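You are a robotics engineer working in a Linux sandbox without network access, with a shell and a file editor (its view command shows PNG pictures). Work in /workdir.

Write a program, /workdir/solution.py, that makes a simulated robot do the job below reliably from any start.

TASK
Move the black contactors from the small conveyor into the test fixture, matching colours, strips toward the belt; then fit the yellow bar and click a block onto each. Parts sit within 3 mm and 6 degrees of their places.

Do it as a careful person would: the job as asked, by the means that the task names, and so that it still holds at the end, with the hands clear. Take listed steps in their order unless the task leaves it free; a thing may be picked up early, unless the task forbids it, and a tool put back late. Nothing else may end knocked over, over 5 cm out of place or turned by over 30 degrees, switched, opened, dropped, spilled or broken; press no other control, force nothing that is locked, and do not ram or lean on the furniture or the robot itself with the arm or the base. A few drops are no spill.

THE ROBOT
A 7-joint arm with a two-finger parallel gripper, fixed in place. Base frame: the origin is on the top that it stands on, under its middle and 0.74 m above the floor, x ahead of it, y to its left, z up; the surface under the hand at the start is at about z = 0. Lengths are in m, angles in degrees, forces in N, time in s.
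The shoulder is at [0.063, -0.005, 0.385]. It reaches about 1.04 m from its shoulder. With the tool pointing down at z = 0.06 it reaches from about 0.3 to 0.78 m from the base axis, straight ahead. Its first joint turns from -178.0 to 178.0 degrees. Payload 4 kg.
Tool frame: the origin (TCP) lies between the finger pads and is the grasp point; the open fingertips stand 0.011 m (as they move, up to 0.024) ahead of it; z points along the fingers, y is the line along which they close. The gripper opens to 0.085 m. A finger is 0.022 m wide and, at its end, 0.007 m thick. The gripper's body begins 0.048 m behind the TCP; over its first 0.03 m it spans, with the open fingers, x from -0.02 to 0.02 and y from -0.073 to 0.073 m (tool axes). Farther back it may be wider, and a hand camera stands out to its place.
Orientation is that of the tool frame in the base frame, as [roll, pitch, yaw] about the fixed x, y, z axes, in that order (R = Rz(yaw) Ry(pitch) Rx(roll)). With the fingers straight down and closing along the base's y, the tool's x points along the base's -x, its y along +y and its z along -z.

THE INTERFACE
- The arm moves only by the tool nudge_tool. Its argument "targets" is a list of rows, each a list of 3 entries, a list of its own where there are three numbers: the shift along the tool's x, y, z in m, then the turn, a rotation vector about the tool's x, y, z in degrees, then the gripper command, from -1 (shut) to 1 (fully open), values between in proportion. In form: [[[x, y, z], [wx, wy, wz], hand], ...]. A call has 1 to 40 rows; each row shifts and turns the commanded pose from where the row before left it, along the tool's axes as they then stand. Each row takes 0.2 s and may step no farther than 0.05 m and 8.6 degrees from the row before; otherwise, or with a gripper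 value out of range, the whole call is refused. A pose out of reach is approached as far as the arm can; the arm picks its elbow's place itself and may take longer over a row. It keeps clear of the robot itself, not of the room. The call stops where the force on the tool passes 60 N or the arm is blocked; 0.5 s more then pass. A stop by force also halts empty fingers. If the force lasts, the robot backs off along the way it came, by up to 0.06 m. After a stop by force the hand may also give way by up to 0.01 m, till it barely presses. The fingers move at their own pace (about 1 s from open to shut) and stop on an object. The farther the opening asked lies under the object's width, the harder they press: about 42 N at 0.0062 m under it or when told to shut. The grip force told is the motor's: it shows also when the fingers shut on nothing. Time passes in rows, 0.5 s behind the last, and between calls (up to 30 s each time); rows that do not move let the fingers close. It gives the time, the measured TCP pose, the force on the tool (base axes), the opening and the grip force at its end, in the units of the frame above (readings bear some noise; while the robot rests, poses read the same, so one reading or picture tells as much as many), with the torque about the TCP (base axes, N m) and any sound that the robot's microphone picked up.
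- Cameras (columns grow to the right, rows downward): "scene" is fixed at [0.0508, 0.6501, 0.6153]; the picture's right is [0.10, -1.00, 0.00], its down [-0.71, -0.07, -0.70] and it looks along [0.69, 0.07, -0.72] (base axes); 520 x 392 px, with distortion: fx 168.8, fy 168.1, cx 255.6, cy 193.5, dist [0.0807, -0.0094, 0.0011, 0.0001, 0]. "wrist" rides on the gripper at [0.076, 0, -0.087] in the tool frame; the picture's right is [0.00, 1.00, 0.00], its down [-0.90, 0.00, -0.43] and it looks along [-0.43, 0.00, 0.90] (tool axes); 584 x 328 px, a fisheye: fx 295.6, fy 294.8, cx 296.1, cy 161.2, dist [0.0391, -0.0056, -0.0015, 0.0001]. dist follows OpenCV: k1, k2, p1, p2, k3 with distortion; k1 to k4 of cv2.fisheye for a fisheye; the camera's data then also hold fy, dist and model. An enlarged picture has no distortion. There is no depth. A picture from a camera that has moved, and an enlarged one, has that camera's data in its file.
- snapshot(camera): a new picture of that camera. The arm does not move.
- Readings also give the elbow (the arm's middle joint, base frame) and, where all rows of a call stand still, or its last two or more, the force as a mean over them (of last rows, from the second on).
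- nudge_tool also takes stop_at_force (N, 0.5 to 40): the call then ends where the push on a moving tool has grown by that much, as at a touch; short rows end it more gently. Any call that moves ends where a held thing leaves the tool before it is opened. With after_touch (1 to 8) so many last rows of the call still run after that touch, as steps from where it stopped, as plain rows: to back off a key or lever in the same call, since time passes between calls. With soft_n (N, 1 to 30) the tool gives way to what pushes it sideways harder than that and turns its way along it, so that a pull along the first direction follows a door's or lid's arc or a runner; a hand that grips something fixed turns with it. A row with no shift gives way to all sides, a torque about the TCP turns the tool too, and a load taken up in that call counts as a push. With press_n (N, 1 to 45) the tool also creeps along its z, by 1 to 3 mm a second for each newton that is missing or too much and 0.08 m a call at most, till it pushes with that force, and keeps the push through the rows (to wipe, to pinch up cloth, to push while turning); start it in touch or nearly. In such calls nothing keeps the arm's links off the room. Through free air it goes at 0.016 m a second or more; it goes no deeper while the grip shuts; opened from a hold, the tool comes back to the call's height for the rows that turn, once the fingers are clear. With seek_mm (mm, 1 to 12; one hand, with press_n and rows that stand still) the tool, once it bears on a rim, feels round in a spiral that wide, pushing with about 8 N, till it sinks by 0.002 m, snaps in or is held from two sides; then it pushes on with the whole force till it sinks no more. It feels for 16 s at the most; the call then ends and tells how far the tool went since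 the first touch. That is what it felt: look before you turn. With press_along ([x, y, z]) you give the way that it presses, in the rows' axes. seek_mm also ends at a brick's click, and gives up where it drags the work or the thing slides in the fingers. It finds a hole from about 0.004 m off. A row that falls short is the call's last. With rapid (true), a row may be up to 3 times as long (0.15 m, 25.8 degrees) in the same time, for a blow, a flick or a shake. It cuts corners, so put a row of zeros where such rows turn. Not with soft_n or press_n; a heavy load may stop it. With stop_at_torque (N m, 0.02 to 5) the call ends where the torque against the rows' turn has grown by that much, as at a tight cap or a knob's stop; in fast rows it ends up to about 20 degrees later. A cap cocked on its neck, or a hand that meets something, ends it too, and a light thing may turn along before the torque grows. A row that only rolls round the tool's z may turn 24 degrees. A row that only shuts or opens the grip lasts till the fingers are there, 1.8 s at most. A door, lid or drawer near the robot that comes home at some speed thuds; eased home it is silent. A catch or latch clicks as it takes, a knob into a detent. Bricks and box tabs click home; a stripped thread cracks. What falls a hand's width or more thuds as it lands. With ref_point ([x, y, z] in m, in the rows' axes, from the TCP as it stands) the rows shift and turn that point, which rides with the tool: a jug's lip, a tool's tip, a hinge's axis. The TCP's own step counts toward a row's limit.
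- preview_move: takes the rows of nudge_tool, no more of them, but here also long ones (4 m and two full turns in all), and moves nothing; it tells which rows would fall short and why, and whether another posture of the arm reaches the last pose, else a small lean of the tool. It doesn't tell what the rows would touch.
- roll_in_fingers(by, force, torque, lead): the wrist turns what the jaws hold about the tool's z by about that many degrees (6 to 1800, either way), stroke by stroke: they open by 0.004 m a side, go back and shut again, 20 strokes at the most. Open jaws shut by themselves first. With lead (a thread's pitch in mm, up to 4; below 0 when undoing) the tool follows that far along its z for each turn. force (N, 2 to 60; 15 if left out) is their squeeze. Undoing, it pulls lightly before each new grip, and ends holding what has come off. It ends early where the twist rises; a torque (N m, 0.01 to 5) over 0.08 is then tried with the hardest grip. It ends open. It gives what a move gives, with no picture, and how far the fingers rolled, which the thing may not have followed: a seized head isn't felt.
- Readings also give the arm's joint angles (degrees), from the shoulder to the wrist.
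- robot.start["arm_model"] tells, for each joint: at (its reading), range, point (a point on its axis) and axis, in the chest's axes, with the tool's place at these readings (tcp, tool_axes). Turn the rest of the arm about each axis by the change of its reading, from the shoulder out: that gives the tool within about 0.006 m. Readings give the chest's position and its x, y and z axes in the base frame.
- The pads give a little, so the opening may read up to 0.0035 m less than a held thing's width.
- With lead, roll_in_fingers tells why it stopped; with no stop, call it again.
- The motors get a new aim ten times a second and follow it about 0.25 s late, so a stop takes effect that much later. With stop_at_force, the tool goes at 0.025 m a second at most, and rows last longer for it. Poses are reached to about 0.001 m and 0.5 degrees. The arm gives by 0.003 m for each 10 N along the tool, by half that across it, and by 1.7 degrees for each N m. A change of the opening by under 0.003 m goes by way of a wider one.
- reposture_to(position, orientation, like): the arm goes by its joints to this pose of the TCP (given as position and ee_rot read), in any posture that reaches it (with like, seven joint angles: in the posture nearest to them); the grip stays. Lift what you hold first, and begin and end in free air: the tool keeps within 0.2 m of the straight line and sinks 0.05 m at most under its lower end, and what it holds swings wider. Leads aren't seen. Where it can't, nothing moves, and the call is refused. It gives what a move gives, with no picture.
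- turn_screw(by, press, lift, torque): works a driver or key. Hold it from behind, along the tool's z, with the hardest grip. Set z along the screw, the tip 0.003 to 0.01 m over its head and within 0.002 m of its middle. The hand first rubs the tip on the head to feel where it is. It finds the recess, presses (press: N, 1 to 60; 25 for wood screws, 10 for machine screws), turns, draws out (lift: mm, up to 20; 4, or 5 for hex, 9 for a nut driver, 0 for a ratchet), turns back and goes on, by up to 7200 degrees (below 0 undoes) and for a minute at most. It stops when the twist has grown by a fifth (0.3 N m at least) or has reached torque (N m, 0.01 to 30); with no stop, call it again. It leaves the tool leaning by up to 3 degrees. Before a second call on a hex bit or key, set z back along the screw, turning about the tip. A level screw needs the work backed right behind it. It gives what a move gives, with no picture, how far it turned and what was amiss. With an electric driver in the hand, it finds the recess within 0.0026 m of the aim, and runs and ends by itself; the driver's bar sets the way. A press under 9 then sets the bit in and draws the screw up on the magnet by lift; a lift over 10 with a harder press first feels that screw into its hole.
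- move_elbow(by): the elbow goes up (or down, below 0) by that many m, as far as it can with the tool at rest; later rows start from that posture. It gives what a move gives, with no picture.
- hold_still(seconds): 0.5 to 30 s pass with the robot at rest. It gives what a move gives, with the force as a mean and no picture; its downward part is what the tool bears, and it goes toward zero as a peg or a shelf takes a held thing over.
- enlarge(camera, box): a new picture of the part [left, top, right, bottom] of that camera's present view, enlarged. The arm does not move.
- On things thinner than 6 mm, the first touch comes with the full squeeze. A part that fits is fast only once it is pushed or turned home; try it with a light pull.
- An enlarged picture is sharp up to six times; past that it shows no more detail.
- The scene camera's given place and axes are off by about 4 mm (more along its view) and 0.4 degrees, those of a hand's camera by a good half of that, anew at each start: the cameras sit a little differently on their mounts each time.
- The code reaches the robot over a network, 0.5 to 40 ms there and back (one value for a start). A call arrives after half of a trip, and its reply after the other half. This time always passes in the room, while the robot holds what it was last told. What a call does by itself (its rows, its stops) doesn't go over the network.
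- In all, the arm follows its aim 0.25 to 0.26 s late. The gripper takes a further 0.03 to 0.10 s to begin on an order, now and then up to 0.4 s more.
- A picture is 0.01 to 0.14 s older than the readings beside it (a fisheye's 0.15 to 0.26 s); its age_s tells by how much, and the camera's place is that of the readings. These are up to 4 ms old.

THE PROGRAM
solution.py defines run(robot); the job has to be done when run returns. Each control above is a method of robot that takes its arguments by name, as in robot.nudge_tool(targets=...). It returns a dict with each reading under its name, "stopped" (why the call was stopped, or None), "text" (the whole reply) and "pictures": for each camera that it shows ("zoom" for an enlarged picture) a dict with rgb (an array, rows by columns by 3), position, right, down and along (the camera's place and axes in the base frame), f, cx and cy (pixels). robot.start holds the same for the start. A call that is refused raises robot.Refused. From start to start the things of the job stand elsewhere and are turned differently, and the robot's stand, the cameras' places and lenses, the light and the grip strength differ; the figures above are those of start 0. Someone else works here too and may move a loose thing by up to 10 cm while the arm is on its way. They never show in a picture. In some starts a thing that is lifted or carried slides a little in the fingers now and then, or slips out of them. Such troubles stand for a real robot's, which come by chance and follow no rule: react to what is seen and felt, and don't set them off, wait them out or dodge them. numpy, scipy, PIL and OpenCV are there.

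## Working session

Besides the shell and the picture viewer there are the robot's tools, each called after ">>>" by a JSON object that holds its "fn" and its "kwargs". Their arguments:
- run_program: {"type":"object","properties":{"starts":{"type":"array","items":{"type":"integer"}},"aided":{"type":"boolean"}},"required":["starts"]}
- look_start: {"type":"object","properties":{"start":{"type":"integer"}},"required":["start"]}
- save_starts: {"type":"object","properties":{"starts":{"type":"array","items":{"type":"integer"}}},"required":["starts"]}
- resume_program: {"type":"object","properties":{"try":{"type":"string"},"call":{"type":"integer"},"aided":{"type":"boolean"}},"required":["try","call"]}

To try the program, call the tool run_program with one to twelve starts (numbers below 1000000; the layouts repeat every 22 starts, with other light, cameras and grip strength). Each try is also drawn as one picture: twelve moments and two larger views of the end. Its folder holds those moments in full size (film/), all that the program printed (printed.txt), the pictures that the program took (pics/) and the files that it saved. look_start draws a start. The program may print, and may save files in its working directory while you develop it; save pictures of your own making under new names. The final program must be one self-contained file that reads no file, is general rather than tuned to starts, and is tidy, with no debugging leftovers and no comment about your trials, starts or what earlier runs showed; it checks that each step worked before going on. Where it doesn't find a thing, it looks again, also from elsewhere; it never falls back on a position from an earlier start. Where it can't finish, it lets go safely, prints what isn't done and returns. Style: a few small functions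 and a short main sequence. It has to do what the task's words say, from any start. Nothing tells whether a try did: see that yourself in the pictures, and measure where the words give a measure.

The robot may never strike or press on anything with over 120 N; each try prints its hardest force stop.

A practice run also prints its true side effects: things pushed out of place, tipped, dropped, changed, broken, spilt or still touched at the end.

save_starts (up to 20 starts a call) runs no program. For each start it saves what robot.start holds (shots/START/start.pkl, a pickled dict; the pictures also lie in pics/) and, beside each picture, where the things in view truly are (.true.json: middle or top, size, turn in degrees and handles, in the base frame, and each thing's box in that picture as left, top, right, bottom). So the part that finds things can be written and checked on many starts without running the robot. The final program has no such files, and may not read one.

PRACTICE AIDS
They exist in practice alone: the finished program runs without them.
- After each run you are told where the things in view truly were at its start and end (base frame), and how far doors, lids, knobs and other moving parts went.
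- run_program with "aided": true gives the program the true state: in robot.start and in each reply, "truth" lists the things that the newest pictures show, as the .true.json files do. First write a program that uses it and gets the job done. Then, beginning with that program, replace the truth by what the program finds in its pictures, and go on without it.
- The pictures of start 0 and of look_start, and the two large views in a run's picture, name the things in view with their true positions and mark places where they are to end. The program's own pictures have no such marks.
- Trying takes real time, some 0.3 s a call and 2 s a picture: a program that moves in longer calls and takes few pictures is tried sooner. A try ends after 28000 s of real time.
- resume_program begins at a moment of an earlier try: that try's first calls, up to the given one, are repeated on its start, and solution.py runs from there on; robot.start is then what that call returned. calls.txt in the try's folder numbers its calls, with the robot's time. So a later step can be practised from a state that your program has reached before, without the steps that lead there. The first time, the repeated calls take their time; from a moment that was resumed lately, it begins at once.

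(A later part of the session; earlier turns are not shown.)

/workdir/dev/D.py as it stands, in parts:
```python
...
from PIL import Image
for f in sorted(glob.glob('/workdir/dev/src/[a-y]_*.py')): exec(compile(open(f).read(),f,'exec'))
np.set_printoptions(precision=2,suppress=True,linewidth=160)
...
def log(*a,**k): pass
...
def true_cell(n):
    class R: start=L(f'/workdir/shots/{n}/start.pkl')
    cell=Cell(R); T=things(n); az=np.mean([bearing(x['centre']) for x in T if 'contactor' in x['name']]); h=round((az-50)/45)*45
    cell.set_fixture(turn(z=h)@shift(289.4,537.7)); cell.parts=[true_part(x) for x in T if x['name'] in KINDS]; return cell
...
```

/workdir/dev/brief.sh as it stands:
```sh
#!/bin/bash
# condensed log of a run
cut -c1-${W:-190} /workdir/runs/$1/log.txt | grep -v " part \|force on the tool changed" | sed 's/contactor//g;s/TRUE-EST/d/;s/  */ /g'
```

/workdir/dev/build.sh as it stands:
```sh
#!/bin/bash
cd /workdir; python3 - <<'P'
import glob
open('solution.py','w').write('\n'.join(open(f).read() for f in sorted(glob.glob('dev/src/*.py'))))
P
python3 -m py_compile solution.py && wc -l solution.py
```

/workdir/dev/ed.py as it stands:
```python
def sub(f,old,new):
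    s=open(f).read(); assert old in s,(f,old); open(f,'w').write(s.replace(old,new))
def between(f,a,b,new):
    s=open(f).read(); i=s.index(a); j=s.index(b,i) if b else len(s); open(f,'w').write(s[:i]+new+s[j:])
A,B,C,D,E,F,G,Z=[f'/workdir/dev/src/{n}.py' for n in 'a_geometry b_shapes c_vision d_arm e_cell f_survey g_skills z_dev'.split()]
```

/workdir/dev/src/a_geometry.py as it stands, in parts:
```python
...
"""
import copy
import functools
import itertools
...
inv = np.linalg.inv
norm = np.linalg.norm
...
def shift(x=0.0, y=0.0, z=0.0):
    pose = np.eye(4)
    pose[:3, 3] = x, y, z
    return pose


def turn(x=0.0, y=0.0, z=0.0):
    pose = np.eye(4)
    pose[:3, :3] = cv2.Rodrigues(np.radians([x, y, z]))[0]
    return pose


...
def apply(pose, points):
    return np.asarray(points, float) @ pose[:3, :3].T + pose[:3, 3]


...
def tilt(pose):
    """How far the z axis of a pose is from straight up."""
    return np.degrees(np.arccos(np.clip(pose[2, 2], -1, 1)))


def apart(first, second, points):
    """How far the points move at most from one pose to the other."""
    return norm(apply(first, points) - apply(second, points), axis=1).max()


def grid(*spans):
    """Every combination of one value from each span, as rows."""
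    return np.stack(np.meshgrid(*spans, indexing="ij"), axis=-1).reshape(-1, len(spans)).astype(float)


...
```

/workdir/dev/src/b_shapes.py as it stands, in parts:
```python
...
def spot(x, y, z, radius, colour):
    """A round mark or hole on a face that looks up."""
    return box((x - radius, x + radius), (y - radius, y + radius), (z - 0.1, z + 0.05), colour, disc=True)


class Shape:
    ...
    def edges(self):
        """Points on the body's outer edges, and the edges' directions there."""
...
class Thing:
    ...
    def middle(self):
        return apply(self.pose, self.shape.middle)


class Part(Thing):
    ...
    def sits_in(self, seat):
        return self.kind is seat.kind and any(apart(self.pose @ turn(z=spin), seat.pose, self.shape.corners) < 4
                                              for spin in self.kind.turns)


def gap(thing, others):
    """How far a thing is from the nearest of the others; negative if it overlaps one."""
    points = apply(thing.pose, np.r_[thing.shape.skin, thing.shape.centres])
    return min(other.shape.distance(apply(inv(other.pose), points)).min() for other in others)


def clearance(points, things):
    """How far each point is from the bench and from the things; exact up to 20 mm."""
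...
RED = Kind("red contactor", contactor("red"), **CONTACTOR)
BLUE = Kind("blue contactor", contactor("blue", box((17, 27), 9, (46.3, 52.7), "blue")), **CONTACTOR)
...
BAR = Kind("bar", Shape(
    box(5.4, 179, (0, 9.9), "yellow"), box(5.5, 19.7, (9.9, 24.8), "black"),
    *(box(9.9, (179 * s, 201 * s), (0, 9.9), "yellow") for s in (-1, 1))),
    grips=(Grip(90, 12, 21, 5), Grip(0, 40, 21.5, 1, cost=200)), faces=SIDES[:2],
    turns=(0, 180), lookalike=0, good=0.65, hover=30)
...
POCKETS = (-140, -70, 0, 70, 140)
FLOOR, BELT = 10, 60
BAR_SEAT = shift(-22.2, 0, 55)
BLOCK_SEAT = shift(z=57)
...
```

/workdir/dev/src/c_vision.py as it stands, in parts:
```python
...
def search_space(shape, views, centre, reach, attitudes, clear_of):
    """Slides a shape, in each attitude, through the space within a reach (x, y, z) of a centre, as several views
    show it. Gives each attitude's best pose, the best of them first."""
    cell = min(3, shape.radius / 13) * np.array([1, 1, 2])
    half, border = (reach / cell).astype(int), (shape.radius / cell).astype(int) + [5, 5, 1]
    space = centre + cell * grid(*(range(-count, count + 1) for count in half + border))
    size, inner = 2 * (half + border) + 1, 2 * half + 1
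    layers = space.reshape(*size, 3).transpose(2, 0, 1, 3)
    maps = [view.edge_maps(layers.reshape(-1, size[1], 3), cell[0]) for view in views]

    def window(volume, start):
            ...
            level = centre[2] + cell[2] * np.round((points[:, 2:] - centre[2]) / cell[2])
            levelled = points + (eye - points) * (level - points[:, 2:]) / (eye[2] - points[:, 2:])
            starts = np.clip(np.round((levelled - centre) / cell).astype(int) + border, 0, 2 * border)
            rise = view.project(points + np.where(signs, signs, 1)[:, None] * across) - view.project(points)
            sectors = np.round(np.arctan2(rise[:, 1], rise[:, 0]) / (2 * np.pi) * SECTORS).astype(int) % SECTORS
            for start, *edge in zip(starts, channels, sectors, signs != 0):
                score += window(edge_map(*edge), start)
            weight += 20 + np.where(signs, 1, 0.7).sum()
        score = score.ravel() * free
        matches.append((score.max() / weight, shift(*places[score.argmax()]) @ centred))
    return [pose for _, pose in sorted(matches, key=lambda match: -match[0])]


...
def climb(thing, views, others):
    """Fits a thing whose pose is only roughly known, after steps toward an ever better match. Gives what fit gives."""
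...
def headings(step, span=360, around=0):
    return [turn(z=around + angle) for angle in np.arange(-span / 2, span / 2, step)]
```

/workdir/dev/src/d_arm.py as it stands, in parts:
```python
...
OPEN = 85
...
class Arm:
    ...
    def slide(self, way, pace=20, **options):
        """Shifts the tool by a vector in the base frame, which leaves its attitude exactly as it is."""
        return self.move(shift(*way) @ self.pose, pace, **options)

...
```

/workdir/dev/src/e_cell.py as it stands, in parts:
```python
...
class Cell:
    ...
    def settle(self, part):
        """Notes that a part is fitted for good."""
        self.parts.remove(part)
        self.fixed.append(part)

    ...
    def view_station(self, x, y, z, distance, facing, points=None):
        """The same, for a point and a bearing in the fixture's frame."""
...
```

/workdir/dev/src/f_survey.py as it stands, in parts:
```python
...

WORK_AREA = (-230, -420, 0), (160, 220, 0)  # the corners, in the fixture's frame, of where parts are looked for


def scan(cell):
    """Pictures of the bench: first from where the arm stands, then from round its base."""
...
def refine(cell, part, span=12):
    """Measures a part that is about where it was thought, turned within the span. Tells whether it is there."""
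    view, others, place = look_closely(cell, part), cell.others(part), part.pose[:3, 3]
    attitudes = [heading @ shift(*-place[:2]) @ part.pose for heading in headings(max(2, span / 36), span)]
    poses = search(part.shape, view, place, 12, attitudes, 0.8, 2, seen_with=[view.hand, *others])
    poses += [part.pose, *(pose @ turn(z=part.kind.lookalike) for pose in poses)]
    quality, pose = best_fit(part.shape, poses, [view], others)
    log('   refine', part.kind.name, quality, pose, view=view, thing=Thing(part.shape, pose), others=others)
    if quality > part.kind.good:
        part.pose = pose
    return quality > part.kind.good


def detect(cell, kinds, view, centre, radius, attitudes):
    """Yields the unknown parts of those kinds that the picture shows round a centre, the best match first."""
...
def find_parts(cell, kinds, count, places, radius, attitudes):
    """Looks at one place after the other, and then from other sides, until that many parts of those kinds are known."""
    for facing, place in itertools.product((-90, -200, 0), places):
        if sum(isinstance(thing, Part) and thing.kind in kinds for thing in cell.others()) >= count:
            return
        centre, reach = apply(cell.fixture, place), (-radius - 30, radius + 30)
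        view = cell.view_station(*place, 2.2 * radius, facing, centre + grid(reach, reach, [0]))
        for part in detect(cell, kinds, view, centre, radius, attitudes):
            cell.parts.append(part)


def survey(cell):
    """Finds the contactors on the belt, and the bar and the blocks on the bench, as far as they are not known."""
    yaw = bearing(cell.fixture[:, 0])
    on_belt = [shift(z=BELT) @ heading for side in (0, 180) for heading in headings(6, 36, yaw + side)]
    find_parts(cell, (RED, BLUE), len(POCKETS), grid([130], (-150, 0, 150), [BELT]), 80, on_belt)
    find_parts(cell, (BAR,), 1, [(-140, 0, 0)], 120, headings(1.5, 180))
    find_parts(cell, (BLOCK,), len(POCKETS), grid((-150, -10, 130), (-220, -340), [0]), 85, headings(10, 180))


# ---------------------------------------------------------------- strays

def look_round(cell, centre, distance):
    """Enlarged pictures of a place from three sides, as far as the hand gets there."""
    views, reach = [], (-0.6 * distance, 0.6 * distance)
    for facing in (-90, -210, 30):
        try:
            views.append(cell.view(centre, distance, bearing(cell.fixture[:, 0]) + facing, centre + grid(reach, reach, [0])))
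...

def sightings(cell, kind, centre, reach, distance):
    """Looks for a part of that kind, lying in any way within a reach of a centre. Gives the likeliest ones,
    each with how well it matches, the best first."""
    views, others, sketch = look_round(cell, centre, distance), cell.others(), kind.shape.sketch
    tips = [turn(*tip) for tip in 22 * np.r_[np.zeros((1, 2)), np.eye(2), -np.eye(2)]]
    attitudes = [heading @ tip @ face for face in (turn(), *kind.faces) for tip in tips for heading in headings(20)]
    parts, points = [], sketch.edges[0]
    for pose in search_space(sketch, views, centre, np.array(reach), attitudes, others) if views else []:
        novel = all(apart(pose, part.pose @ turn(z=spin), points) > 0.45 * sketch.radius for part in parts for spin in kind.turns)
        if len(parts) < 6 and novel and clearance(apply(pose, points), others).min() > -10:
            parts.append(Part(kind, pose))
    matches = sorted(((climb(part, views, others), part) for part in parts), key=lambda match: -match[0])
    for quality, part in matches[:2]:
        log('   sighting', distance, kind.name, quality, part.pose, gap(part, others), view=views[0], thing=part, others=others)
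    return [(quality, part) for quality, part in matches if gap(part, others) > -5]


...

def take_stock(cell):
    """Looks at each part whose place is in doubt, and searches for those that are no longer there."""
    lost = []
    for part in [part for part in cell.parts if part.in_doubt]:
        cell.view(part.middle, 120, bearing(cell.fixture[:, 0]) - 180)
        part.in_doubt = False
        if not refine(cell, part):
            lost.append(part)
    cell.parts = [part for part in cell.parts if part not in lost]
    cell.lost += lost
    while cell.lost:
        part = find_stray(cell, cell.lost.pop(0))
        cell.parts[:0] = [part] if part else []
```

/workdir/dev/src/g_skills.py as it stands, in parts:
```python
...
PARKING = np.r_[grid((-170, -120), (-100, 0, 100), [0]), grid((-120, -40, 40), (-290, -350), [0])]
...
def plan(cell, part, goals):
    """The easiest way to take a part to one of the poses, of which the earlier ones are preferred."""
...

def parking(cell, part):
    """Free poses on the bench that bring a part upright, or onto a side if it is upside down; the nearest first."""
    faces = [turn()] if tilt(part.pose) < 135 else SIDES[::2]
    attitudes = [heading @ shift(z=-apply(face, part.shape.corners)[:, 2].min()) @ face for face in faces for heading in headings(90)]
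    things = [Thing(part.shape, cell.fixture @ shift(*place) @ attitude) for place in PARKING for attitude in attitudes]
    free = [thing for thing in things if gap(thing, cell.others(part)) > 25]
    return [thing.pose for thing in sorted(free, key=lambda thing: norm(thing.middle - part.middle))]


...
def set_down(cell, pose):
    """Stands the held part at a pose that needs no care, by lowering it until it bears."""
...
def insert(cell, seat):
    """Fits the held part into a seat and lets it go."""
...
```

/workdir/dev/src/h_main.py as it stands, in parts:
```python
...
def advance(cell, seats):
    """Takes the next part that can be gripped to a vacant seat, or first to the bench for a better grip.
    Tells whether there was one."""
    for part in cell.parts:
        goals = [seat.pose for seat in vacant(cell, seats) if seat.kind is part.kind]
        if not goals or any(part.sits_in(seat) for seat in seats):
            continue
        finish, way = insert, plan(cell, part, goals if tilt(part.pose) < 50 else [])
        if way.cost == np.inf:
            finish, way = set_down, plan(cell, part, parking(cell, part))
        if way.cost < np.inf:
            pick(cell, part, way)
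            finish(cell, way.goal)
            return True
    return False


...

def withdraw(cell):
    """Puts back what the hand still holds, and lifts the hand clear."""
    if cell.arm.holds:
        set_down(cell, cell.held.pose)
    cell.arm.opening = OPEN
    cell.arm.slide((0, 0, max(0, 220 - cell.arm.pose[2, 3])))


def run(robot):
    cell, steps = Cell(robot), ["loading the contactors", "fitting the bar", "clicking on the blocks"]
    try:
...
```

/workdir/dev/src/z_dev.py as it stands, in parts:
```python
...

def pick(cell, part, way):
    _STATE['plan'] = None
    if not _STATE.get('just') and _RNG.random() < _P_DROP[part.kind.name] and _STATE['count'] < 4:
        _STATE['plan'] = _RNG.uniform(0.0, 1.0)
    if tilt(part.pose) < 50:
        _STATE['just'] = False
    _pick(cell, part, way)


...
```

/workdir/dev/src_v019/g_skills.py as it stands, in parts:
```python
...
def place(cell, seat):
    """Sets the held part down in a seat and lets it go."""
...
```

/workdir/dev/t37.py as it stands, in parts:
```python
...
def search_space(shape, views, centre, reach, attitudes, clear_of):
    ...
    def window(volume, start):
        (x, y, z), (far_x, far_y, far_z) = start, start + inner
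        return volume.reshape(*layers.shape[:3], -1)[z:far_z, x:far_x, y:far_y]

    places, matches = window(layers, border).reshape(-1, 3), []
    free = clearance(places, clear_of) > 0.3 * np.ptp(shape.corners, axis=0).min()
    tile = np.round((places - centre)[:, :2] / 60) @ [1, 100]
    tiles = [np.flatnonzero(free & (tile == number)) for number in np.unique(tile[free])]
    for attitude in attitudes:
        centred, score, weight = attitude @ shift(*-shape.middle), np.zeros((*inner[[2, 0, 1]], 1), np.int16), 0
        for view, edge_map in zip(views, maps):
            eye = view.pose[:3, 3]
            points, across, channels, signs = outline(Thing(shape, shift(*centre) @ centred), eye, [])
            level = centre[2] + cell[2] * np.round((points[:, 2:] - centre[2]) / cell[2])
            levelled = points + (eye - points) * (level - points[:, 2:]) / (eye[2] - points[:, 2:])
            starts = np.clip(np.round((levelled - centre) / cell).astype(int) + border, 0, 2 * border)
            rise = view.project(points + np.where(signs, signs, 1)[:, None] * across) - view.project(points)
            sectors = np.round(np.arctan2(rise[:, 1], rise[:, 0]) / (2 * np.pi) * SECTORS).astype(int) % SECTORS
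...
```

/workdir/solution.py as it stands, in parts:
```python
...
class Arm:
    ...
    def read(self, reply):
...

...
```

```bash
cd /workdir; cat > /tmp/e1.py <<'P'
import sys; sys.path.insert(0,'/workdir/dev')
from ed import *
H='/workdir/dev/src/h_main.py'
sub(B,"self.shape.corners) < 4\n","self.shape.corners) < 5\n")
sub(C,'''    show it. Gives each attitude's best pose, the best of them first."""''','''    show it. Gives each attitude's best pose in each tile of that space, the best of them first."""''')
sub(C,'''    for attitude in attitudes:
        centred, score, weight''','''    tiling = np.round((places - centre)[:, :2] / 60) @ [1, 100]
    tiles = [np.flatnonzero(free & (tiling == number)) for number in np.unique(tiling[free])]
    for attitude in attitudes:
        centred, score, weight''')
sub(C,'''        score = score.ravel() * free
        matches.append((score.max() / weight, shift(*places[score.argmax()]) @ centred))
''','''        for best in (tile[score.ravel()[tile].argmax()] for tile in tiles):
            matches.append((score.flat[best] / weight, shift(*places[best]) @ centred))
''')
sub(F,'''WORK_AREA = (-230, -420, 0), (160, 220, 0)  # the corners, in the fixture's frame, of where parts are looked for


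''','')
sub(F,"place, 12, attitudes, 0.8, 2,","place, max(12, part.shape.radius / 4), attitudes, 0.8, 2,")
between(F,'''        if sum(isinstance(thing, Part) and thing.kind in kinds''','''def survey''','''        missing = count - sum(isinstance(thing, Part) and thing.kind in kinds for thing in cell.others())
        if missing <= 0:
            return
        centre, reach = apply(cell.fixture, place), (-radius - 30, radius + 30)
        view = cell.view_station(*place, 2.2 * radius, facing, centre + grid(reach, reach, [0]))
        for part in itertools.islice(detect(cell, kinds, view, centre, radius, attitudes), missing):
            cell.parts.append(part)


''')
sub(F,'''# ---------------------------------------------------------------- strays
''','''# ---------------------------------------------------------------- strays

WORK_AREA = (-370, -490, 0), (200, 310, 0)  # the corners, in the fixture's frame, of where a lost part is looked for
# A search from afar and a close one: its reach, the camera's distance, and how many matches are tried at one spot.
FAR, CLOSE = ((90, 90, 52), 230, 3), ((20, 20, 20), 90, 6)

''')
between(F,'def sightings','def take_stock','''def sightings(cell, kind, centre, reach, distance, tries):
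    """Looks for a part of that kind, lying in any way within a reach of a centre. Gives the likeliest ones,
    each with how well it matches, the best first."""
    views, others, sketch = look_round(cell, centre, distance), cell.others(), kind.shape.sketch
    tips = [turn(*tip) for tip in 22 * np.r_[np.zeros((1, 2)), np.eye(2), -np.eye(2)]]
    attitudes = [heading @ tip @ face for face in (turn(), *kind.faces) for tip in tips for heading in headings(20)]
    parts, points = [], sketch.edges[0]
    for pose in search_space(sketch, views, centre, np.array(reach), attitudes, others) if views else []:
        near = [part for part in parts if norm(part.middle[:2] - apply(pose, sketch.middle)[:2]) < 45]
        novel = all(apart(pose, part.pose @ turn(z=spin), points) > 0.45 * sketch.radius for part in near for spin in kind.turns)
        if len(parts) < 12 and len(near) < tries and novel and clearance(apply(pose, points), others).min() > -8:
            parts.append(Part(kind, pose))
    matches = sorted(((climb(part, views, others), part) for part in parts), key=lambda match: -match[0])
    for quality, part in matches[:2]:
        log('   sighting', distance, kind.name, quality, part.pose, gap(part, others), view=views[0], thing=part, others=others)
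    return [(quality, part) for quality, part in matches if gap(part, others) > -5]


def hints(cell, lost):
    """Yields where a lost part seems to lie: round the place where it was lost, then ever farther off,
    and the faint hints last."""
    start, faint = np.clip(apply(inv(cell.fixture), lost.middle), *WORK_AREA), []
    for step in sorted(grid(*[range(-450, 451, 150)] * 2, [0]), key=norm):
        if np.array_equal(start + step, np.clip(start + step, *WORK_AREA)):
            for likeness, guess in sightings(cell, lost.kind, apply(cell.fixture, start + step + [0, 0, 58]), *FAR)[:3]:
                if likeness > lost.kind.good * (0.5 + norm(step) / 1000):
                    yield guess.middle
                else:
                    faint.append((likeness, guess.middle))
    yield from (middle for _, middle in sorted(faint, key=lambda hint: -hint[0])[:12])


def find_stray(cell, lost):
    """Looks closely at each hint of a lost part, until it is sure of one. Gives the part, or None."""
    best, found, tried = lost.kind.good, None, []
    for hint in hints(cell, lost):
        if all(norm(hint - other) > 12 for other in tried):
            tried.append(hint)
            for quality, part in sightings(cell, lost.kind, hint, *CLOSE)[:1]:
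                if quality > best:
                    best, found = quality, part
            if best > lost.kind.good + 0.05:
                break
    return found


''')
sub(F,"cell.lost.pop(0)","cell.lost.pop()")
between(G,'def parking','def pick','''def parking(cell, part, angle):
    """Poses, at the nearest free places on the bench, in which a part is tipped by that angle from upright."""
    attitudes = [heading @ shift(z=-apply(face, part.shape.corners)[:, 2].min()) @ face
                 for face in (turn(), *part.kind.faces) if round(tilt(face)) == angle for heading in headings(90)]
    places = sorted((cell.fixture @ shift(*place) for place in PARKING), key=lambda place: norm(place[:3, 3] - part.middle))
    poses = [place @ attitude for place in places for attitude in attitudes]
    return [pose for pose in poses if gap(Thing(part.shape, pose), cell.others()) > 25][:3 * len(attitudes)]


def detour(cell, part, goals):
    """The first move on a way to one of the goals that leads over the bench, where the part is righted
    by a quarter turn at a time."""
    for angle in (0, 90, 180):
        goals = [pose for pose in parking(cell, part, angle) if plan(cell, Part(part.kind, pose), goals).cost < np.inf]
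        way = plan(cell, part, goals)
        if way.cost < np.inf:
            break
    return way


''')
sub(H,"plan(cell, part, parking(cell, part))","detour(cell, part, goals)")
between(H,'def withdraw','def run','''def withdraw(cell):
    """Puts back what the hand still holds, and lifts the hand clear."""
    if cell.arm.holds:
        with contextlib.suppress(Trouble):
            set_down(cell, cell.held.pose)
    cell.arm.opening, cell.arm.holds = OPEN, None
    cell.arm.slide((0, 0, max(0, 220 - cell.arm.pose[2, 3])))


''')
sub(A,"import copy\n","import contextlib\nimport copy\n")
P
python3 /tmp/e1.py; cat dev/t33.py; cat > dev/t38.py <<'P'
from D import *
for n in map(int,sys.argv[1:]):
    cell=true_cell(n); fx=cell.fixture
    # contactors seated, bar fitted
    cs=[p for p in cell.parts if p.kind in (RED,BLUE)]
    for p,y in zip(cs,POCKETS): p.pose=fx@shift(0,y,FLOOR); cell.settle(p)
    bar=[p for p in cell.parts if p.kind is BAR][0]; bar.pose=fx@BAR_SEAT; cell.settle(bar)
    goals=[fx@shift(0,y,FLOOR)@BLOCK_SEAT for y in POCKETS]
    part=cell.parts[0]
    for name,pose in (('side',shift(-185,-250,14)@turn(z=20)@turn(y=90)),('inv',shift(-185,-250,24)@turn(z=20)@turn(x=180)),('gap',shift(62,-29,14)@turn(z=0)@turn(y=90)),('plate',shift(29,-197,24)@turn(z=10)@turn(y=90)),('top',shift(10,-99,89)@turn(z=45)@turn(x=155))):
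        part.pose=fx@pose; out=[]
        for k in range(5):
            t0=time.time(); way=plan(cell,part,goals if tilt(part.pose)<50 else [])
            if way.cost<np.inf: out.append('seat'); break
            way=detour(cell,part,goals)
            if way.cost==np.inf: out.append('STUCK(%.0fs)'%(time.time()-t0)); break
            part.pose=way.goal; out.append('%s t%.0f c%.0f (%.0fs)'%(apply(inv(fx),part.middle)[:2].round(),tilt(part.pose),way.cost,time.time()-t0))
        print(n,name,' > '.join(out),flush=True)
P
export OMP_NUM_THREADS=1; (timeout 550 python3 dev/t38.py 0 > /tmp/m0.txt 2>&1 &) ; timeout 550 python3 dev/t38.py 4 > /tmp/m1.txt 2>&1; cat /tmp/m0.txt /tmp/m1.txt
```

```text
from D import *
RANK=float(sys.argv[1]); order=sys.argv[2]
tot=[]
for n in range(20):
    cell=true_cell(n); out=[]; t=time.time()
    cell.parts.sort(key=lambda part: norm(part.middle)*(1 if order=='near' or part.kind is not BLOCK else -1))
    pockets = [Part(kind, cell.fixture @ shift(0, y, FLOOR)) for y, kind in zip(POCKETS, (BLUE,RED,RED,BLUE,RED))][::-1]
    for seats in pockets, [Part(BAR, cell.fixture @ BAR_SEAT)], [Part(BLOCK, pocket.pose @ BLOCK_SEAT) for pocket in pockets]:
        for _ in seats:
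            for part in cell.parts:
                goals=[seat.pose for seat in vacant(cell, seats) if seat.kind is part.kind]
                if not goals: continue
                P=plan(cell,part,goals)
                if P.cost<np.inf:
                    k=[i for i,g in enumerate(goals) if norm((g-P.goal)[:3,3])<1][0]; cost=P.cost-RANK*k/len(goals); tot.append(cost)
                    if cost>80: out.append(f'{part.kind.name[:3]}:{cost:.0f}/{P.width}+{P.opening-P.width}/{tilt(part.pose@P.grasp@DOWN):.0f}')
                    part.pose=P.goal; cell.settle(part); break
                out.append(f'{part.kind.name[:3]}:FAIL{(inv(cell.fixture)@part.pose)[:2,3].round()}')
    print(n,' '.join(out),round(time.time()-t))
print(len(tot),np.mean(tot),np.percentile(tot,[90,97,100]))
0 side [-170. -100.] t0 c213 (9s) > seat
0 inv [-182. -100.] t90 c189 (38s) > [-120. -100.] t0 c149 (10s) > seat
0 gap [-132.    0.] t90 c80 (38s) > [-120. -100.] t0 c157 (10s) > seat
0 plate [-132. -100.] t90 c124 (37s) > [-120.    0.] t0 c157 (11s) > seat
0 top [-120.  -88.] t90 c140 (52s) > [-120.    0.] t0 c173 (8s) > seat
4 side [-170. -100.] t0 c203 (10s) > seat
4 inv [-182. -100.] t90 c178 (43s) > [-120. -100.] t0 c149 (9s) > seat
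4 gap [-132.    0.] t90 c80 (37s) > [-120. -100.] t0 c157 (9s) > seat
4 plate [  52. -350.] t90 c126 (47s) > [-120. -100.] t0 c185 (9s) > seat
4 top [-120.  -88.] t90 c140 (54s) > [-120.    0.] t0 c173 (9s) > seat
```

```bash
cd /workdir; cat > dev/tidy.sh <<'P'
#!/bin/bash
# final build: no harness, no logging
cd /workdir; python3 - <<'Q'
import glob,re
s='\n'.join(open(f).read() for f in sorted(glob.glob('dev/src/[a-y]_*.py')))
s=s.replace("    for quality, part in matches[:2]:\n        log(","    log(")
s=''.join(l for l in s.splitlines(True) if not l.lstrip().startswith('log('))
s=re.sub(r'\n+(# -{20,})',r'\n\n\n\1',s)
assert 'log(' not in s.replace('np.log(','')
open('solution.py','w').write(s)
Q
python3 -m py_compile solution.py && wc -l solution.py; python3 -m pyflakes solution.py 2>/dev/null
P
chmod +x dev/tidy.sh; sed -i "s/^_P_DROP = .*/_P_DROP = {'red contactor': 0, 'blue contactor': 0, 'bar': 0, 'block': 0}/" dev/src/z_dev.py; dev/tidy.sh; dev/build.sh
```

```text
1208 solution.py
1347 solution.py
```

>>> {"fn": "run_program", "kwargs": {"starts": [26,35,32,33,34,36,44,47], "aided": true}}

```text
start 26: the program ran to its end; ended at 541 s after 232 calls; force stops 0; side effects: none; picture: runs/022_start26/film.png
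truly, at the start (base frame, m): low volt contactor middle [0.42, 0.341, 0.091], turned -89.0 degrees; mini contactor middle [0.42, 0.423, 0.091], turned -91.0 degrees; low volt contactor middle [0.42, 0.505, 0.091], turned 91.0 degrees; mini contactor middle [0.421, 0.584, 0.091], turned -91.0 degrees; mini contactor middle [0.42, 0.669, 0.091], turned 89.0 degrees; clamping bar middle [0.188, 0.621, 0.013], turned -90.0 degrees; auxiliary block middle [0.173, 0.351, 0.012], turned -49.0 degrees; auxiliary block middle [0.207, 0.231, 0.012], turned -62.0 degrees; auxiliary block middle [0.276, 0.268, 0.012], turned -26.0 degrees; auxiliary block middle [0.226, 0.163, 0.012], turned -110.0 degrees; auxiliary block middle [0.475, 0.222, 0.012], turned -122.0 degrees; leaflet middle [0.59, 0.53, 0.243], turned -90.0 degrees
truly, at the end (base frame, m): low volt contactor middle [0.29, 0.609, 0.041], turned -90.0 degrees; mini contactor middle [0.289, 0.538, 0.041], turned -90.0 degrees; low volt contactor middle [0.29, 0.398, 0.041], turned -90.0 degrees; mini contactor middle [0.29, 0.678, 0.041], turned -90.0 degrees; mini contactor middle [0.29, 0.468, 0.041], turned -90.0 degrees; clamping bar middle [0.267, 0.537, 0.067], turned -90.0 degrees; auxiliary block middle [0.289, 0.538, 0.079], turned -90.0 degrees; auxiliary block middle [0.29, 0.468, 0.079], turned 90.0 degrees; auxiliary block middle [0.29, 0.398, 0.079], turned -90.0 degrees; auxiliary block middle [0.29, 0.609, 0.079], turned 90.0 degrees; auxiliary block middle [0.29, 0.678, 0.079], turned 90.0 degrees; leaflet middle [0.59, 0.53, 0.243], turned -90.0 degrees
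Done: loading the contactors.
Done: fitting the bar.
Done: clicking on the blocks.

start 35: the program ran to its end; ended at 695 s after 259 calls; force stops 0; side effects: none; picture: runs/022_start35/film.png
truly, at the start (base frame, m): low volt contactor middle [0.42, 0.341, 0.091], turned -89.0 degrees; mini contactor middle [0.419, 0.413, 0.091], turned -81.0 degrees; low volt contactor middle [0.417, 0.523, 0.091], turned 86.0 degrees; mini contactor middle [0.422, 0.59, 0.091], turned -87.0 degrees; mini contactor middle [0.42, 0.72, 0.091], turned 99.0 degrees; clamping bar middle [0.16, 0.587, 0.013], turned -92.0 degrees; auxiliary block middle [0.163, 0.281, 0.012], turned -109.0 degrees; auxiliary block middle [0.146, 0.202, 0.012], turned -61.0 degrees; auxiliary block middle [0.193, 0.349, 0.012], turned 16.0 degrees; auxiliary block middle [0.284, 0.266, 0.012], turned -126.0 degrees; auxiliary block middle [0.402, 0.242, 0.012], turned -112.0 degrees; leaflet middle [0.585, 0.523, 0.243], turned -90.0 degrees
truly, at the end (base frame, m): low volt contactor middle [0.29, 0.608, 0.041], turned -89.0 degrees; mini contactor middle [0.29, 0.538, 0.041], turned -90.0 degrees; low volt contactor middle [0.29, 0.398, 0.041], turned -90.0 degrees; mini contactor middle [0.289, 0.679, 0.041], turned -90.0 degrees; mini contactor middle [0.289, 0.468, 0.041], turned -90.0 degrees; clamping bar middle [0.267, 0.538, 0.067], turned -90.0 degrees; auxiliary block middle [0.29, 0.608, 0.079], turned -90.0 degrees; auxiliary block middle [0.289, 0.679, 0.079], turned 90.0 degrees; auxiliary block middle [0.289, 0.468, 0.079], turned 90.0 degrees; auxiliary block middle [0.29, 0.538, 0.079], turned 90.0 degrees; auxiliary block middle [0.29, 0.398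, 0.079], turned -90.0 degrees; leaflet middle [0.585, 0.523, 0.243], turned -90.0 degrees
Done: loading the contactors.
Done: fitting the bar.
Trying again: the fingers did not get hold of a block.
Done: clicking on the blocks.

start 32: the program ran to its end; ended at 3183 s after 596 calls; force stops 0; side effects: none; picture: runs/022_start32/film.png
truly, at the start (base frame, m): low volt contactor middle [0.54, -0.053, 0.091], turned -135.0 degrees; mini contactor middle [0.591, -0.006, 0.091], turned -137.0 degrees; low volt contactor middle [0.654, 0.055, 0.091], turned 45.0 degrees; mini contactor middle [0.72, 0.121, 0.091], turned -135.0 degrees; mini contactor middle [0.77, 0.176, 0.091], turned 44.0 degrees; clamping bar middle [0.553, 0.289, 0.013], turned -130.0 degrees; auxiliary block middle [0.269, 0.128, 0.012], turned -157.0 degrees; auxiliary block middle [0.298, 0.064, 0.012], turned -157.0 degrees; auxiliary block middle [0.364, 0.116, 0.012], turned -85.0 degrees; auxiliary block middle [0.351, 0.041, 0.012], turned -147.0 degrees; auxiliary block middle [0.33, -0.068, 0.012], turned -166.0 degrees; leaflet middle [0.786, -0.042, 0.243], turned -135.0 degrees
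truly, at the end (base frame, m): low volt contactor middle [0.635, 0.224, 0.041], turned -135.0 degrees; mini contactor middle [0.685, 0.274, 0.041], turned -135.0 degrees; low volt contactor middle [0.487, 0.076, 0.041], turned -135.0 degrees; mini contactor middle [0.586, 0.175, 0.041], turned -135.0 degrees; mini contactor middle [0.536, 0.126, 0.041], turned -135.0 degrees; clamping bar middle [0.57, 0.191, 0.067], turned -135.0 degrees; auxiliary block middle [0.635, 0.224, 0.079], turned -135.0 degrees; auxiliary block middle [0.685, 0.274, 0.079], turned 45.0 degrees; auxiliary block middle [0.487, 0.076, 0.079], turned -135.0 degrees; auxiliary block middle [0.586, 0.175, 0.079], turned 45.0 degrees; auxiliary block middle [0.536, 0.126, 0.079], turned -135.0 degrees; leaflet middle [0.786, -0.042, 0.243], turned -135.0 degrees
Trying again: a part slipped out of the fingers.
Trying again: a part slipped out of the fingers.
Trying again: a red contactor is not where it was.
Trying again: a red contactor is not where it was.
Trying again: a part slipped out of the fingers.
Done: loading the contactors.
Done: fitting the bar.
Done: clicking on the blocks.

start 33: the program ran to its end; ended at 488 s after 220 calls; force stops 0; side effects: none; picture: runs/022_start33/film.png
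truly, at the start (base frame, m): low volt contactor middle [0.42, 0.341, 0.091], turned -89.0 degrees; mini contactor middle [0.417, 0.43, 0.091], turned -92.0 degrees; low volt contactor middle [0.424, 0.496, 0.091], turned 91.0 degrees; mini contactor middle [0.42, 0.587, 0.091], turned -89.0 degrees; mini contactor middle [0.424, 0.692, 0.091], turned 89.0 degrees; clamping bar middle [0.153, 0.521, 0.013], turned -97.0 degrees; auxiliary block middle [0.076, 0.373, 0.012], turned -109.0 degrees; auxiliary block middle [0.228, 0.222, 0.012], turned -91.0 degrees; auxiliary block middle [0.158, 0.28, 0.012], turned 30.0 degrees; auxiliary block middle [0.279, 0.178, 0.012], turned -108.0 degrees; auxiliary block middle [0.376, 0.235, 0.012], turned -91.0 degrees; leaflet middle [0.585, 0.523, 0.243], turned -90.0 degrees
truly, at the end (base frame, m): low volt contactor middle [0.29, 0.608, 0.041], turned -90.0 degrees; mini contactor middle [0.29, 0.538, 0.041], turned -90.0 degrees; low volt contactor middle [0.29, 0.398, 0.041], turned -90.0 degrees; mini contactor middle [0.289, 0.678, 0.041], turned -90.0 degrees; mini contactor middle [0.29, 0.468, 0.041], turned -90.0 degrees; clamping bar middle [0.268, 0.538, 0.067], turned -90.0 degrees; auxiliary block middle [0.289, 0.678, 0.079], turned -90.0 degrees; auxiliary block middle [0.29, 0.608, 0.079], turned -90.0 degrees; auxiliary block middle [0.29, 0.468, 0.079], turned 90.0 degrees; auxiliary block middle [0.29, 0.398, 0.079], turned -90.0 degrees; auxiliary block middle [0.29, 0.538, 0.079], turned -90.0 degrees; leaflet middle [0.585, 0.523, 0.243], turned -90.0 degrees
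Done: loading the contactors.
Done: fitting the bar.
Done: clicking on the blocks.

start 34: the program ran to its end; ended at 486 s after 207 calls; force stops 0; side effects: none; picture: runs/022_start34/film.png
truly, at the start (base frame, m): low volt contactor middle [0.42, 0.341, 0.091], turned -89.0 degrees; mini contactor middle [0.419, 0.432, 0.091], turned -83.0 degrees; low volt contactor middle [0.42, 0.505, 0.091], turned 91.0 degrees; mini contactor middle [0.42, 0.587, 0.091], turned -89.0 degrees; mini contactor middle [0.417, 0.68, 0.091], turned 92.0 degrees; clamping bar middle [0.141, 0.568, 0.013], turned -105.0 degrees; auxiliary block middle [0.134, 0.311, 0.012], turned -76.0 degrees; auxiliary block middle [0.171, 0.248, 0.012], turned -110.0 degrees; auxiliary block middle [0.203, 0.307, 0.012], turned -35.0 degrees; auxiliary block middle [0.359, 0.272, 0.012], turned -83.0 degrees; auxiliary block middle [0.301, 0.288, 0.012], turned -100.0 degrees
truly, at the end (base frame, m): low volt contactor middle [0.29, 0.608, 0.041], turned -90.0 degrees; mini contactor middle [0.29, 0.538, 0.041], turned -90.0 degrees; low volt contactor middle [0.29, 0.398, 0.041], turned -90.0 degrees; mini contactor middle [0.29, 0.678, 0.041], turned -90.0 degrees; mini contactor middle [0.29, 0.468, 0.041], turned -90.0 degrees; clamping bar middle [0.268, 0.538, 0.067], turned -90.0 degrees; auxiliary block middle [0.29, 0.468, 0.079], turned -90.0 degrees; auxiliary block middle [0.29, 0.608, 0.079], turned -90.0 degrees; auxiliary block middle [0.29, 0.398, 0.079], turned -90.0 degrees; auxiliary block middle [0.29, 0.538, 0.079], turned 90.0 degrees; auxiliary block middle [0.29, 0.678, 0.079], turned -90.0 degrees; leaflet middle [0.586, 0.523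, 0.243], turned -90.0 degrees
Done: loading the contactors.
Done: fitting the bar.
Done: clicking on the blocks.

start 36: the program ran to its end; ended at 512 s after 216 calls; force stops 0; side effects: none; picture: runs/022_start36/film.png
truly, at the start (base frame, m): low volt contactor middle [0.341, -0.42, 0.091], turned -179.0 degrees; mini contactor middle [0.424, -0.418, 0.091], turned 175.0 degrees; low volt contactor middle [0.506, -0.419, 0.091], turned -4.0 degrees; mini contactor middle [0.587, -0.42, 0.091], turned -179.0 degrees; mini contactor middle [0.66, -0.421, 0.091], turned 1.0 degrees; clamping bar middle [0.548, -0.161, 0.013], turned 175.0 degrees; auxiliary block middle [0.377, -0.09, 0.012], turned -171.0 degrees; auxiliary block middle [0.309, -0.131, 0.012], turned 161.0 degrees; auxiliary block middle [0.26, -0.26, 0.012], turned -95.0 degrees; auxiliary block middle [0.276, -0.205, 0.012], turned 169.0 degrees; auxiliary block middle [0.295, -0.343, 0.012], turned -160.0 degrees
truly, at the end (base frame, m): low volt contactor middle [0.608, -0.29, 0.041], turned -180.0 degrees; mini contactor middle [0.678, -0.29, 0.041], turned -180.0 degrees; low volt contactor middle [0.398, -0.29, 0.041], turned 180.0 degrees; mini contactor middle [0.538, -0.29, 0.041], turned -180.0 degrees; mini contactor middle [0.468, -0.29, 0.041], turned -180.0 degrees; clamping bar middle [0.537, -0.268, 0.067], turned 180.0 degrees; auxiliary block middle [0.398, -0.29, 0.079], turned 180.0 degrees; auxiliary block middle [0.678, -0.29, 0.079], turned 0.0 degrees; auxiliary block middle [0.468, -0.29, 0.079], turned -180.0 degrees; auxiliary block middle [0.608, -0.29, 0.079], turned 0.0 degrees; auxiliary block middle [0.538, -0.29, 0.079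], turned 0.0 degrees; leaflet middle [0.518, -0.587, 0.243], turned 180.0 degrees
Done: loading the contactors.
Done: fitting the bar.
Done: clicking on the blocks.

start 44: the program ran to its end; ended at 596 s after 290 calls; force stops 0; side effects: none; picture: runs/022_start44/film.png
truly, at the start (base frame, m): low volt contactor middle [0.42, 0.341, 0.091], turned -89.0 degrees; mini contactor middle [0.42, 0.423, 0.091], turned -91.0 degrees; low volt contactor middle [0.421, 0.496, 0.091], turned 96.0 degrees; mini contactor middle [0.424, 0.567, 0.091], turned -89.0 degrees; mini contactor middle [0.419, 0.705, 0.091], turned 87.0 degrees; clamping bar middle [0.147, 0.511, 0.013], turned -86.0 degrees; auxiliary block middle [0.213, 0.33, 0.012], turned -56.0 degrees; auxiliary block middle [0.219, 0.249, 0.012], turned -83.0 degrees; auxiliary block middle [0.36, 0.262, 0.012], turned 9.0 degrees; auxiliary block middle [0.303, 0.181, 0.012], turned -93.0 degrees; auxiliary block middle [0.286, 0.255, 0.012], turned -67.0 degrees
truly, at the end (base frame, m): low volt contactor middle [0.415, 0.341, 0.095], turned -87.0 degrees; mini contactor middle [0.42, 0.423, 0.091], turned -91.0 degrees; low volt contactor middle [0.421, 0.496, 0.091], turned 96.0 degrees; mini contactor middle [0.424, 0.567, 0.091], turned -89.0 degrees; mini contactor middle [0.419, 0.705, 0.091], turned 87.0 degrees; clamping bar middle [0.147, 0.511, 0.013], turned -86.0 degrees; auxiliary block middle [0.213, 0.33, 0.012], turned -56.0 degrees; auxiliary block middle [0.219, 0.249, 0.012], turned -83.0 degrees; auxiliary block middle [0.36, 0.262, 0.012], turned 9.0 degrees; auxiliary block middle [0.303, 0.181, 0.012], turned -93.0 degrees; auxiliary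 block middle [0.286, 0.255, 0.012], turned -67.0 degrees; leaflet middle [0.587, 0.531, 0.243], turned -92.0 degrees
Trying again: the blue contactor is not seen between the fingers.
Trying again: a blue contactor is not where it was.
Trying again: a blue contactor is not where it was.
Trying again: a blue contactor is not where it was.
Trying again: a blue contactor is not where it was.
Trying again: a blue contactor is not where it was.
Trying again: a blue contactor is not where it was.
Trying again: a blue contactor is not where it was.
Trying again: a blue contactor is not where it was.
Trying again: a blue contactor is not where it was.
Trying again: a blue contactor is not where it was.
Trying again: a blue contactor is not where it was.
Trying again: a blue contactor is not where it was.
Trying again: a blue contactor is not where it was.
Trying again: a blue contactor is not where it was.
Trying again: a blue contactor is not where it was.
Trying again: a blue contactor is not where it was.
Trying again: a blue contactor is not where it was.
Trying again: a blue contactor is not where it was.
Trying again: a blue contactor is not where it was.
Trying again: a blue contactor is not where it was.
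Trying again: a blue contactor is not where it was.
Trying again: a blue contactor is not where it was.
Not done: loading the contactors, fitting the bar, clicking on the blocks (not every place could be filled).

start 47: the program ran to its end; ended at 503 s after 213 calls; force stops 0; side effects: none; picture: runs/022_start47/film.png
truly, at the start (base frame, m): low volt contactor middle [0.42, 0.341, 0.091], turned -89.0 degrees; mini contactor middle [0.42, 0.423, 0.091], turned -91.0 degrees; low volt contactor middle [0.42, 0.505, 0.091], turned 91.0 degrees; mini contactor middle [0.42, 0.578, 0.091], turned -89.0 degrees; mini contactor middle [0.42, 0.669, 0.091], turned 89.0 degrees; clamping bar middle [0.153, 0.594, 0.013], turned -89.0 degrees; auxiliary block middle [0.142, 0.33, 0.012], turned -80.0 degrees; auxiliary block middle [0.167, 0.217, 0.012], turned -129.0 degrees; auxiliary block middle [0.342, 0.281, 0.012], turned -10.0 degrees; auxiliary block middle [0.413, 0.224, 0.012], turned -97.0 degrees; auxiliary block middle [0.24, 0.267, 0.012], turned -68.0 degrees
truly, at the end (base frame, m): low volt contactor middle [0.29, 0.608, 0.041], turned -90.0 degrees; mini contactor middle [0.29, 0.538, 0.041], turned -90.0 degrees; low volt contactor middle [0.29, 0.398, 0.041], turned -90.0 degrees; mini contactor middle [0.29, 0.678, 0.041], turned -90.0 degrees; mini contactor middle [0.29, 0.468, 0.041], turned -90.0 degrees; clamping bar middle [0.268, 0.538, 0.067], turned -90.0 degrees; auxiliary block middle [0.29, 0.608, 0.079], turned -90.0 degrees; auxiliary block middle [0.29, 0.468, 0.079], turned -90.0 degrees; auxiliary block middle [0.29, 0.678, 0.079], turned 90.0 degrees; auxiliary block middle [0.29, 0.538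, 0.079], turned -90.0 degrees; auxiliary block middle [0.29, 0.398, 0.079], turned -90.0 degrees; leaflet middle [0.585, 0.523, 0.243], turned -90.0 degrees
Done: loading the contactors.
Done: fitting the bar.
Done: clicking on the blocks.
```

```bash
cd /workdir; dev/brief.sh 022_start44 | sed -n '1,75p' | grep -v window | cut -c1-170 | tail -42; echo; python3 dev/rec.py 022_start32 022_start35
```

```text
c58 t253 TROUBLE a blue is not where it was <415.9 345.5 159.7 | 122.0 132.0 0.0> 
c61 t259 refine block 0.58 <359.4 266.6 0.0 | -0.0 0.0 -78.5> [o018] d [ 0.6 -4.6 -0.3] dyaw -2.5 tilt 0/0.0
c64 t265 refine blue 0.71 <416.4 346.3 60.0 | -0.0 -0.0 4.9> [o019] d [-1.4 -5.3 4.5] dyaw -1.9 tilt 9/0.0
c67 t272 refine red 0.83 <418.4 428.3 60.0 | -0.0 0.0 0.6> [o020] d [ 1.6 -5.3 0.5] dyaw -1.6 tilt 0/0.0
c67 t272 plan blue 0.02 58 70 0.00 50.68 0.02 23.02 <0.0 70.0 10.0 | 0.0 -0.0 -0.0> 
c69 t278 refine blue 0.56 <412.9 338.2 60.0 | -0.0 -0.0 9.0> [o021] d [2.1 2.8 4.5] dyaw -6.0 tilt 9/0.0
c69 t278 TROUBLE a blue is not where it was <414.6 347.2 159.7 | 121.6 132.7 0.1> 
c72 t283 refine block 0.53 <359.4 266.9 0.0 | -0.0 0.0 -78.1> [o022] d [ 0.6 -4.9 -0.3] dyaw -2.9 tilt 0/0.0
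c75 t289 refine blue 0.71 <416.2 346.2 60.0 | -0.0 -0.0 4.8> [o023] d [-1.2 -5.2 4.5] dyaw -1.8 tilt 9/0.0
c78 t296 refine red 0.81 <419.0 428.3 60.0 | -0.0 0.0 0.6> [o024] d [ 1. -5.3 0.5] dyaw -1.6 tilt 0/0.0
c78 t297 plan blue 0.02 58 70 0.00 50.64 0.02 23.02 <0.0 70.0 10.0 | 0.0 -0.0 -0.0> 
c80 t352 refine blue 0.54 <413.3 338.6 60.0 | -0.0 -0.0 8.5> [o025] d [1.7 2.4 4.5] dyaw -5.5 tilt 9/0.0
c80 t352 TROUBLE a blue is not where it was <413.8 345.6 157.9 | 121.9 132.1 0.1> 
c83 t358 refine block 0.53 <359.3 266.9 0.0 | -0.0 0.0 -78.1> [o026] d [ 0.7 -4.9 -0.3] dyaw -2.9 tilt 0/0.0
c86 t365 refine blue 0.71 <416.1 346.1 60.0 | 0.0 -0.0 4.9> [o027] d [-1.1 -5.1 4.5] dyaw -1.9 tilt 9/0.0
c89 t371 refine red 0.79 <419.0 428.1 60.0 | -0.0 0.0 0.6> [o028] d [ 1. -5.1 0.5] dyaw -1.6 tilt 0/0.0
c89 t371 plan blue 0.02 58 70 0.00 50.71 0.02 23.02 <0.0 70.0 10.0 | 0.0 -0.0 -0.0> 
c91 t377 refine blue 0.57 <413.1 338.6 60.0 | 0.0 -0.0 8.6> [o029] d [1.9 2.4 4.5] dyaw -5.6 tilt 9/0.0
c91 t377 TROUBLE a blue is not where it was <416.6 348.0 159.0 | -122.0 -132.2 -0.3> 
c94 t384 refine block 0.52 <359.5 266.6 0.0 | -0.0 0.0 -78.3> [o030] d [ 0.5 -4.6 -0.3] dyaw -2.7 tilt 0/0.0
c97 t389 refine blue 0.71 <416.0 346.4 60.0 | 0.0 -0.0 4.8> [o031] d [-1. -5.4 4.5] dyaw -1.8 tilt 9/0.0
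c100 t396 refine red 0.78 <418.9 428.3 60.0 | 0.0 0.0 0.6> [o032] d [ 1.1 -5.3 0.5] dyaw -1.6 tilt 0/0.0
c100 t396 plan blue 0.02 58 70 0.00 50.61 0.02 23.02 <0.0 70.0 10.0 | 0.0 -0.0 -0.0> 
c102 t404 refine blue 0.56 <413.1 338.7 60.0 | 0.0 -0.0 8.5> [o033] d [1.9 2.3 4.5] dyaw -5.5 tilt 9/0.0
c102 t404 TROUBLE a blue is not where it was <415.9 348.5 161.1 | -121.5 -132.6 -0.4> 
c105 t410 refine block 0.52 <359.3 266.8 0.0 | -0.0 0.0 -78.0> [o034] d [ 0.7 -4.8 -0.3] dyaw -3.0 tilt 0/0.0
c108 t417 refine blue 0.71 <415.9 346.3 60.0 | 0.0 -0.0 4.9> [o035] d [-0.9 -5.3 4.5] dyaw -1.9 tilt 9/0.0
c111 t425 refine red 0.79 <419.1 428.2 60.0 | 0.0 0.0 0.6> [o036] d [ 0.9 -5.2 0.5] dyaw -1.6 tilt 0/0.0
c111 t426 plan blue 0.02 58 70 0.00 50.65 0.02 23.02 <0.0 70.0 10.0 | 0.0 -0.0 -0.0> 
c113 t432 refine blue 0.56 <412.9 338.4 60.0 | 0.0 -0.0 8.7> [o037] d [2.1 2.6 4.5] dyaw -5.7 tilt 9/0.0
c113 t432 TROUBLE a blue is not where it was <415.0 344.8 160.2 | 121.5 132.3 0.1> 
c116 t438 refine block 0.52 <359.6 266.8 0.0 | -0.0 0.0 -78.2> [o038] d [ 0.4 -4.8 -0.3] dyaw -2.8 tilt 0/0.0
c119 t446 refine blue 0.73 <415.9 346.1 60.0 | 0.0 -0.0 4.8> [o039] d [-0.9 -5.1 4.5] dyaw -1.8 tilt 9/0.0
c122 t452 refine red 0.79 <419.0 428.3 60.0 | 0.0 0.0 0.6> [o040] d [ 1. -5.3 0.5] dyaw -1.6 tilt 0/0.0
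c122 t452 plan blue 0.02 58 70 0.00 50.56 0.02 23.02 <0.0 70.0 10.0 | 0.0 -0.0 -0.0> 
c124 t458 refine blue 0.48 <413.6 338.6 60.0 | 0.0 -0.0 8.4> [o041] d [1.4 2.4 4.5] dyaw -5.4 tilt 9/0.0
c124 t458 TROUBLE a blue is not where it was <415.1 345.8 159.0 | 121.9 132.1 0.1> 
c127 t464 refine block 0.52 <359.3 266.8 0.0 | -0.0 0.0 -78.1> [o042] d [ 0.7 -4.8 -0.3] dyaw -2.9 tilt 0/0.0
c130 t471 refine blue 0.71 <416.2 346.4 60.0 | 0.0 -0.0 4.9> [o043] d [-1.2 -5.4 4.5] dyaw -1.9 tilt 9/0.0
c133 t476 refine red 0.80 <419.1 428.1 60.0 | 0.0 0.0 0.6> [o044] d [ 0.9 -5.1 0.5] dyaw -1.6 tilt 0/0.0
c133 t476 plan blue 0.02 58 70 0.00 50.66 0.02 23.02 <0.0 70.0 10.0 | 0.0 -0.0 -0.0> 
c135 t482 refine blue 0.55 <413.1 338.3 60.0 | 0.0 -0.0 8.6> [o045] d [1.9 2.7 4.5] dyaw -5.6 tilt 9/0.0

== 022_start32
c111 !! a part slipped out of the fingers 
   true [(mini [130 135 91] 0)]
   c117 [129 129 58] 3 F q0.78 g-0 d1 t0/1.0
   c123 [130 134 91] 3 N q0.80 g-1 d1 t0/0.7
   c123 plan red cost 58 w58/64 lean 11>10 to <0.0 -70.0 10.0 gap 57.70
c131 !! a part slipped out of the fingers 
   c137 refine red 0.42  [ 7.5 -8.2 0.5] dyaw -0.1 tilt 0/0.0
   true [(mini [-1 -1 41] 0) (mini [57 6 71] 46)]
   c143 [-0 0 58] 3 F q0.76 g2 d1 t46/46.1
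   c149 [57 7 70] 3 N q0.54 g-2 d2 t46/59.6
   c155 [-6 1 42] 3 N q0.48 g-3 d3 t0/5.8
   c161 [10 -1 41] 3 N q0.50 g-4 d3 t0/5.9
   (+9) c215 [8 -1 36] 3 N q0.69 g-4 d3 t0/6.3
   c215 plan red cost 104 w45/51 lean 5>5 to <-170.0 0.0 0.0
   c217 refine red 0.54  [ 1.1 -4.7 1. ] dyaw 2.2 tilt 0/6.3
c217 !! a red is not where it was 
   c220 refine red 0.57  [-0.2 -3.6 1. ] dyaw 2.8 tilt 0/6.3
   true [(mini [-1 -1 41] 0)]
   c232 [1 2 58] 3 F q0.70 g-3 d3 t0/4.8
   c238 [-3 -2 42] 3 N q0.63 g-3 d3 t0/6.0
   c244 [8 2 35] 3 N q0.64 g-3 d3 t0/4.7
   c250 [-149 2 58] 3 F q0.43 g-5 d35 t0/85.0
   (+1) c256 [-35 -2 35] 3 N q0.70 g-3 d3 t0/5.1
   c256 plan red cost 97 w45/51 lean 5>0 to <-170.0 0.0 0.0
   c258 refine red 0.53  [ 1.7 -5.2 1. ] dyaw 1.9 tilt 0/5.1
c258 !! a red is not where it was 
   c261 refine red 0.46  [-0.4 -2.7 1. ] dyaw -1.4 tilt 0/5.1
   true [(mini [-1 -1 41] 0)]
   c273 [-1 2 58] 3 F q0.65 g-3 d2 t0/4.2
   c279 [-2 1 41] 3 N q0.59 g-4 d3 t0/7.5
   c285 [-8 -78 28] 3 N q0.35 g-5 d69 t0/114.0
   c291 [-151 2 58] 3 F q0.39 g-5 d31 t0/85.9
   (+25) c441 [-5 -19 67] 3 N q0.66 g-2 d2 t0/4.5
   c441 plan red cost 51 w58/70 lean 26>20 to <0.0 -70.0 10.0 gap 57.60
c476 !! a part slipped out of the fingers 
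   true [(mini [-1 -1 41] 0)]
   c491 [-1 -1 58] 3 F q0.78 g-3 d3 t0/7.0
   c497 [1 2 42] 3 N q0.78 g-3 d2 t0/4.5
   c497 plan red cost 6 w58/70 lean 1>5 to <0.0 0.0 10.0 gap 57.50
== 022_start35
c199 !! the fingers did not get hold of a block 
   c202 refine block 0.00  [59. -5.1 -0.3] dyaw 4.5 tilt 0/0.0
   true [(auxi [51 -273 12] 0)]
   c211 [-6 -272 58] 3 F q0.49 g16 d1 t0/1.4
   c218 [52 -273 12] 3 N q0.63 g15 d1 t0/0.7
   c218 plan block cost 66 w36/42 lean 6>5 to <-0.0 0.0 67.0 gap 35.90
```

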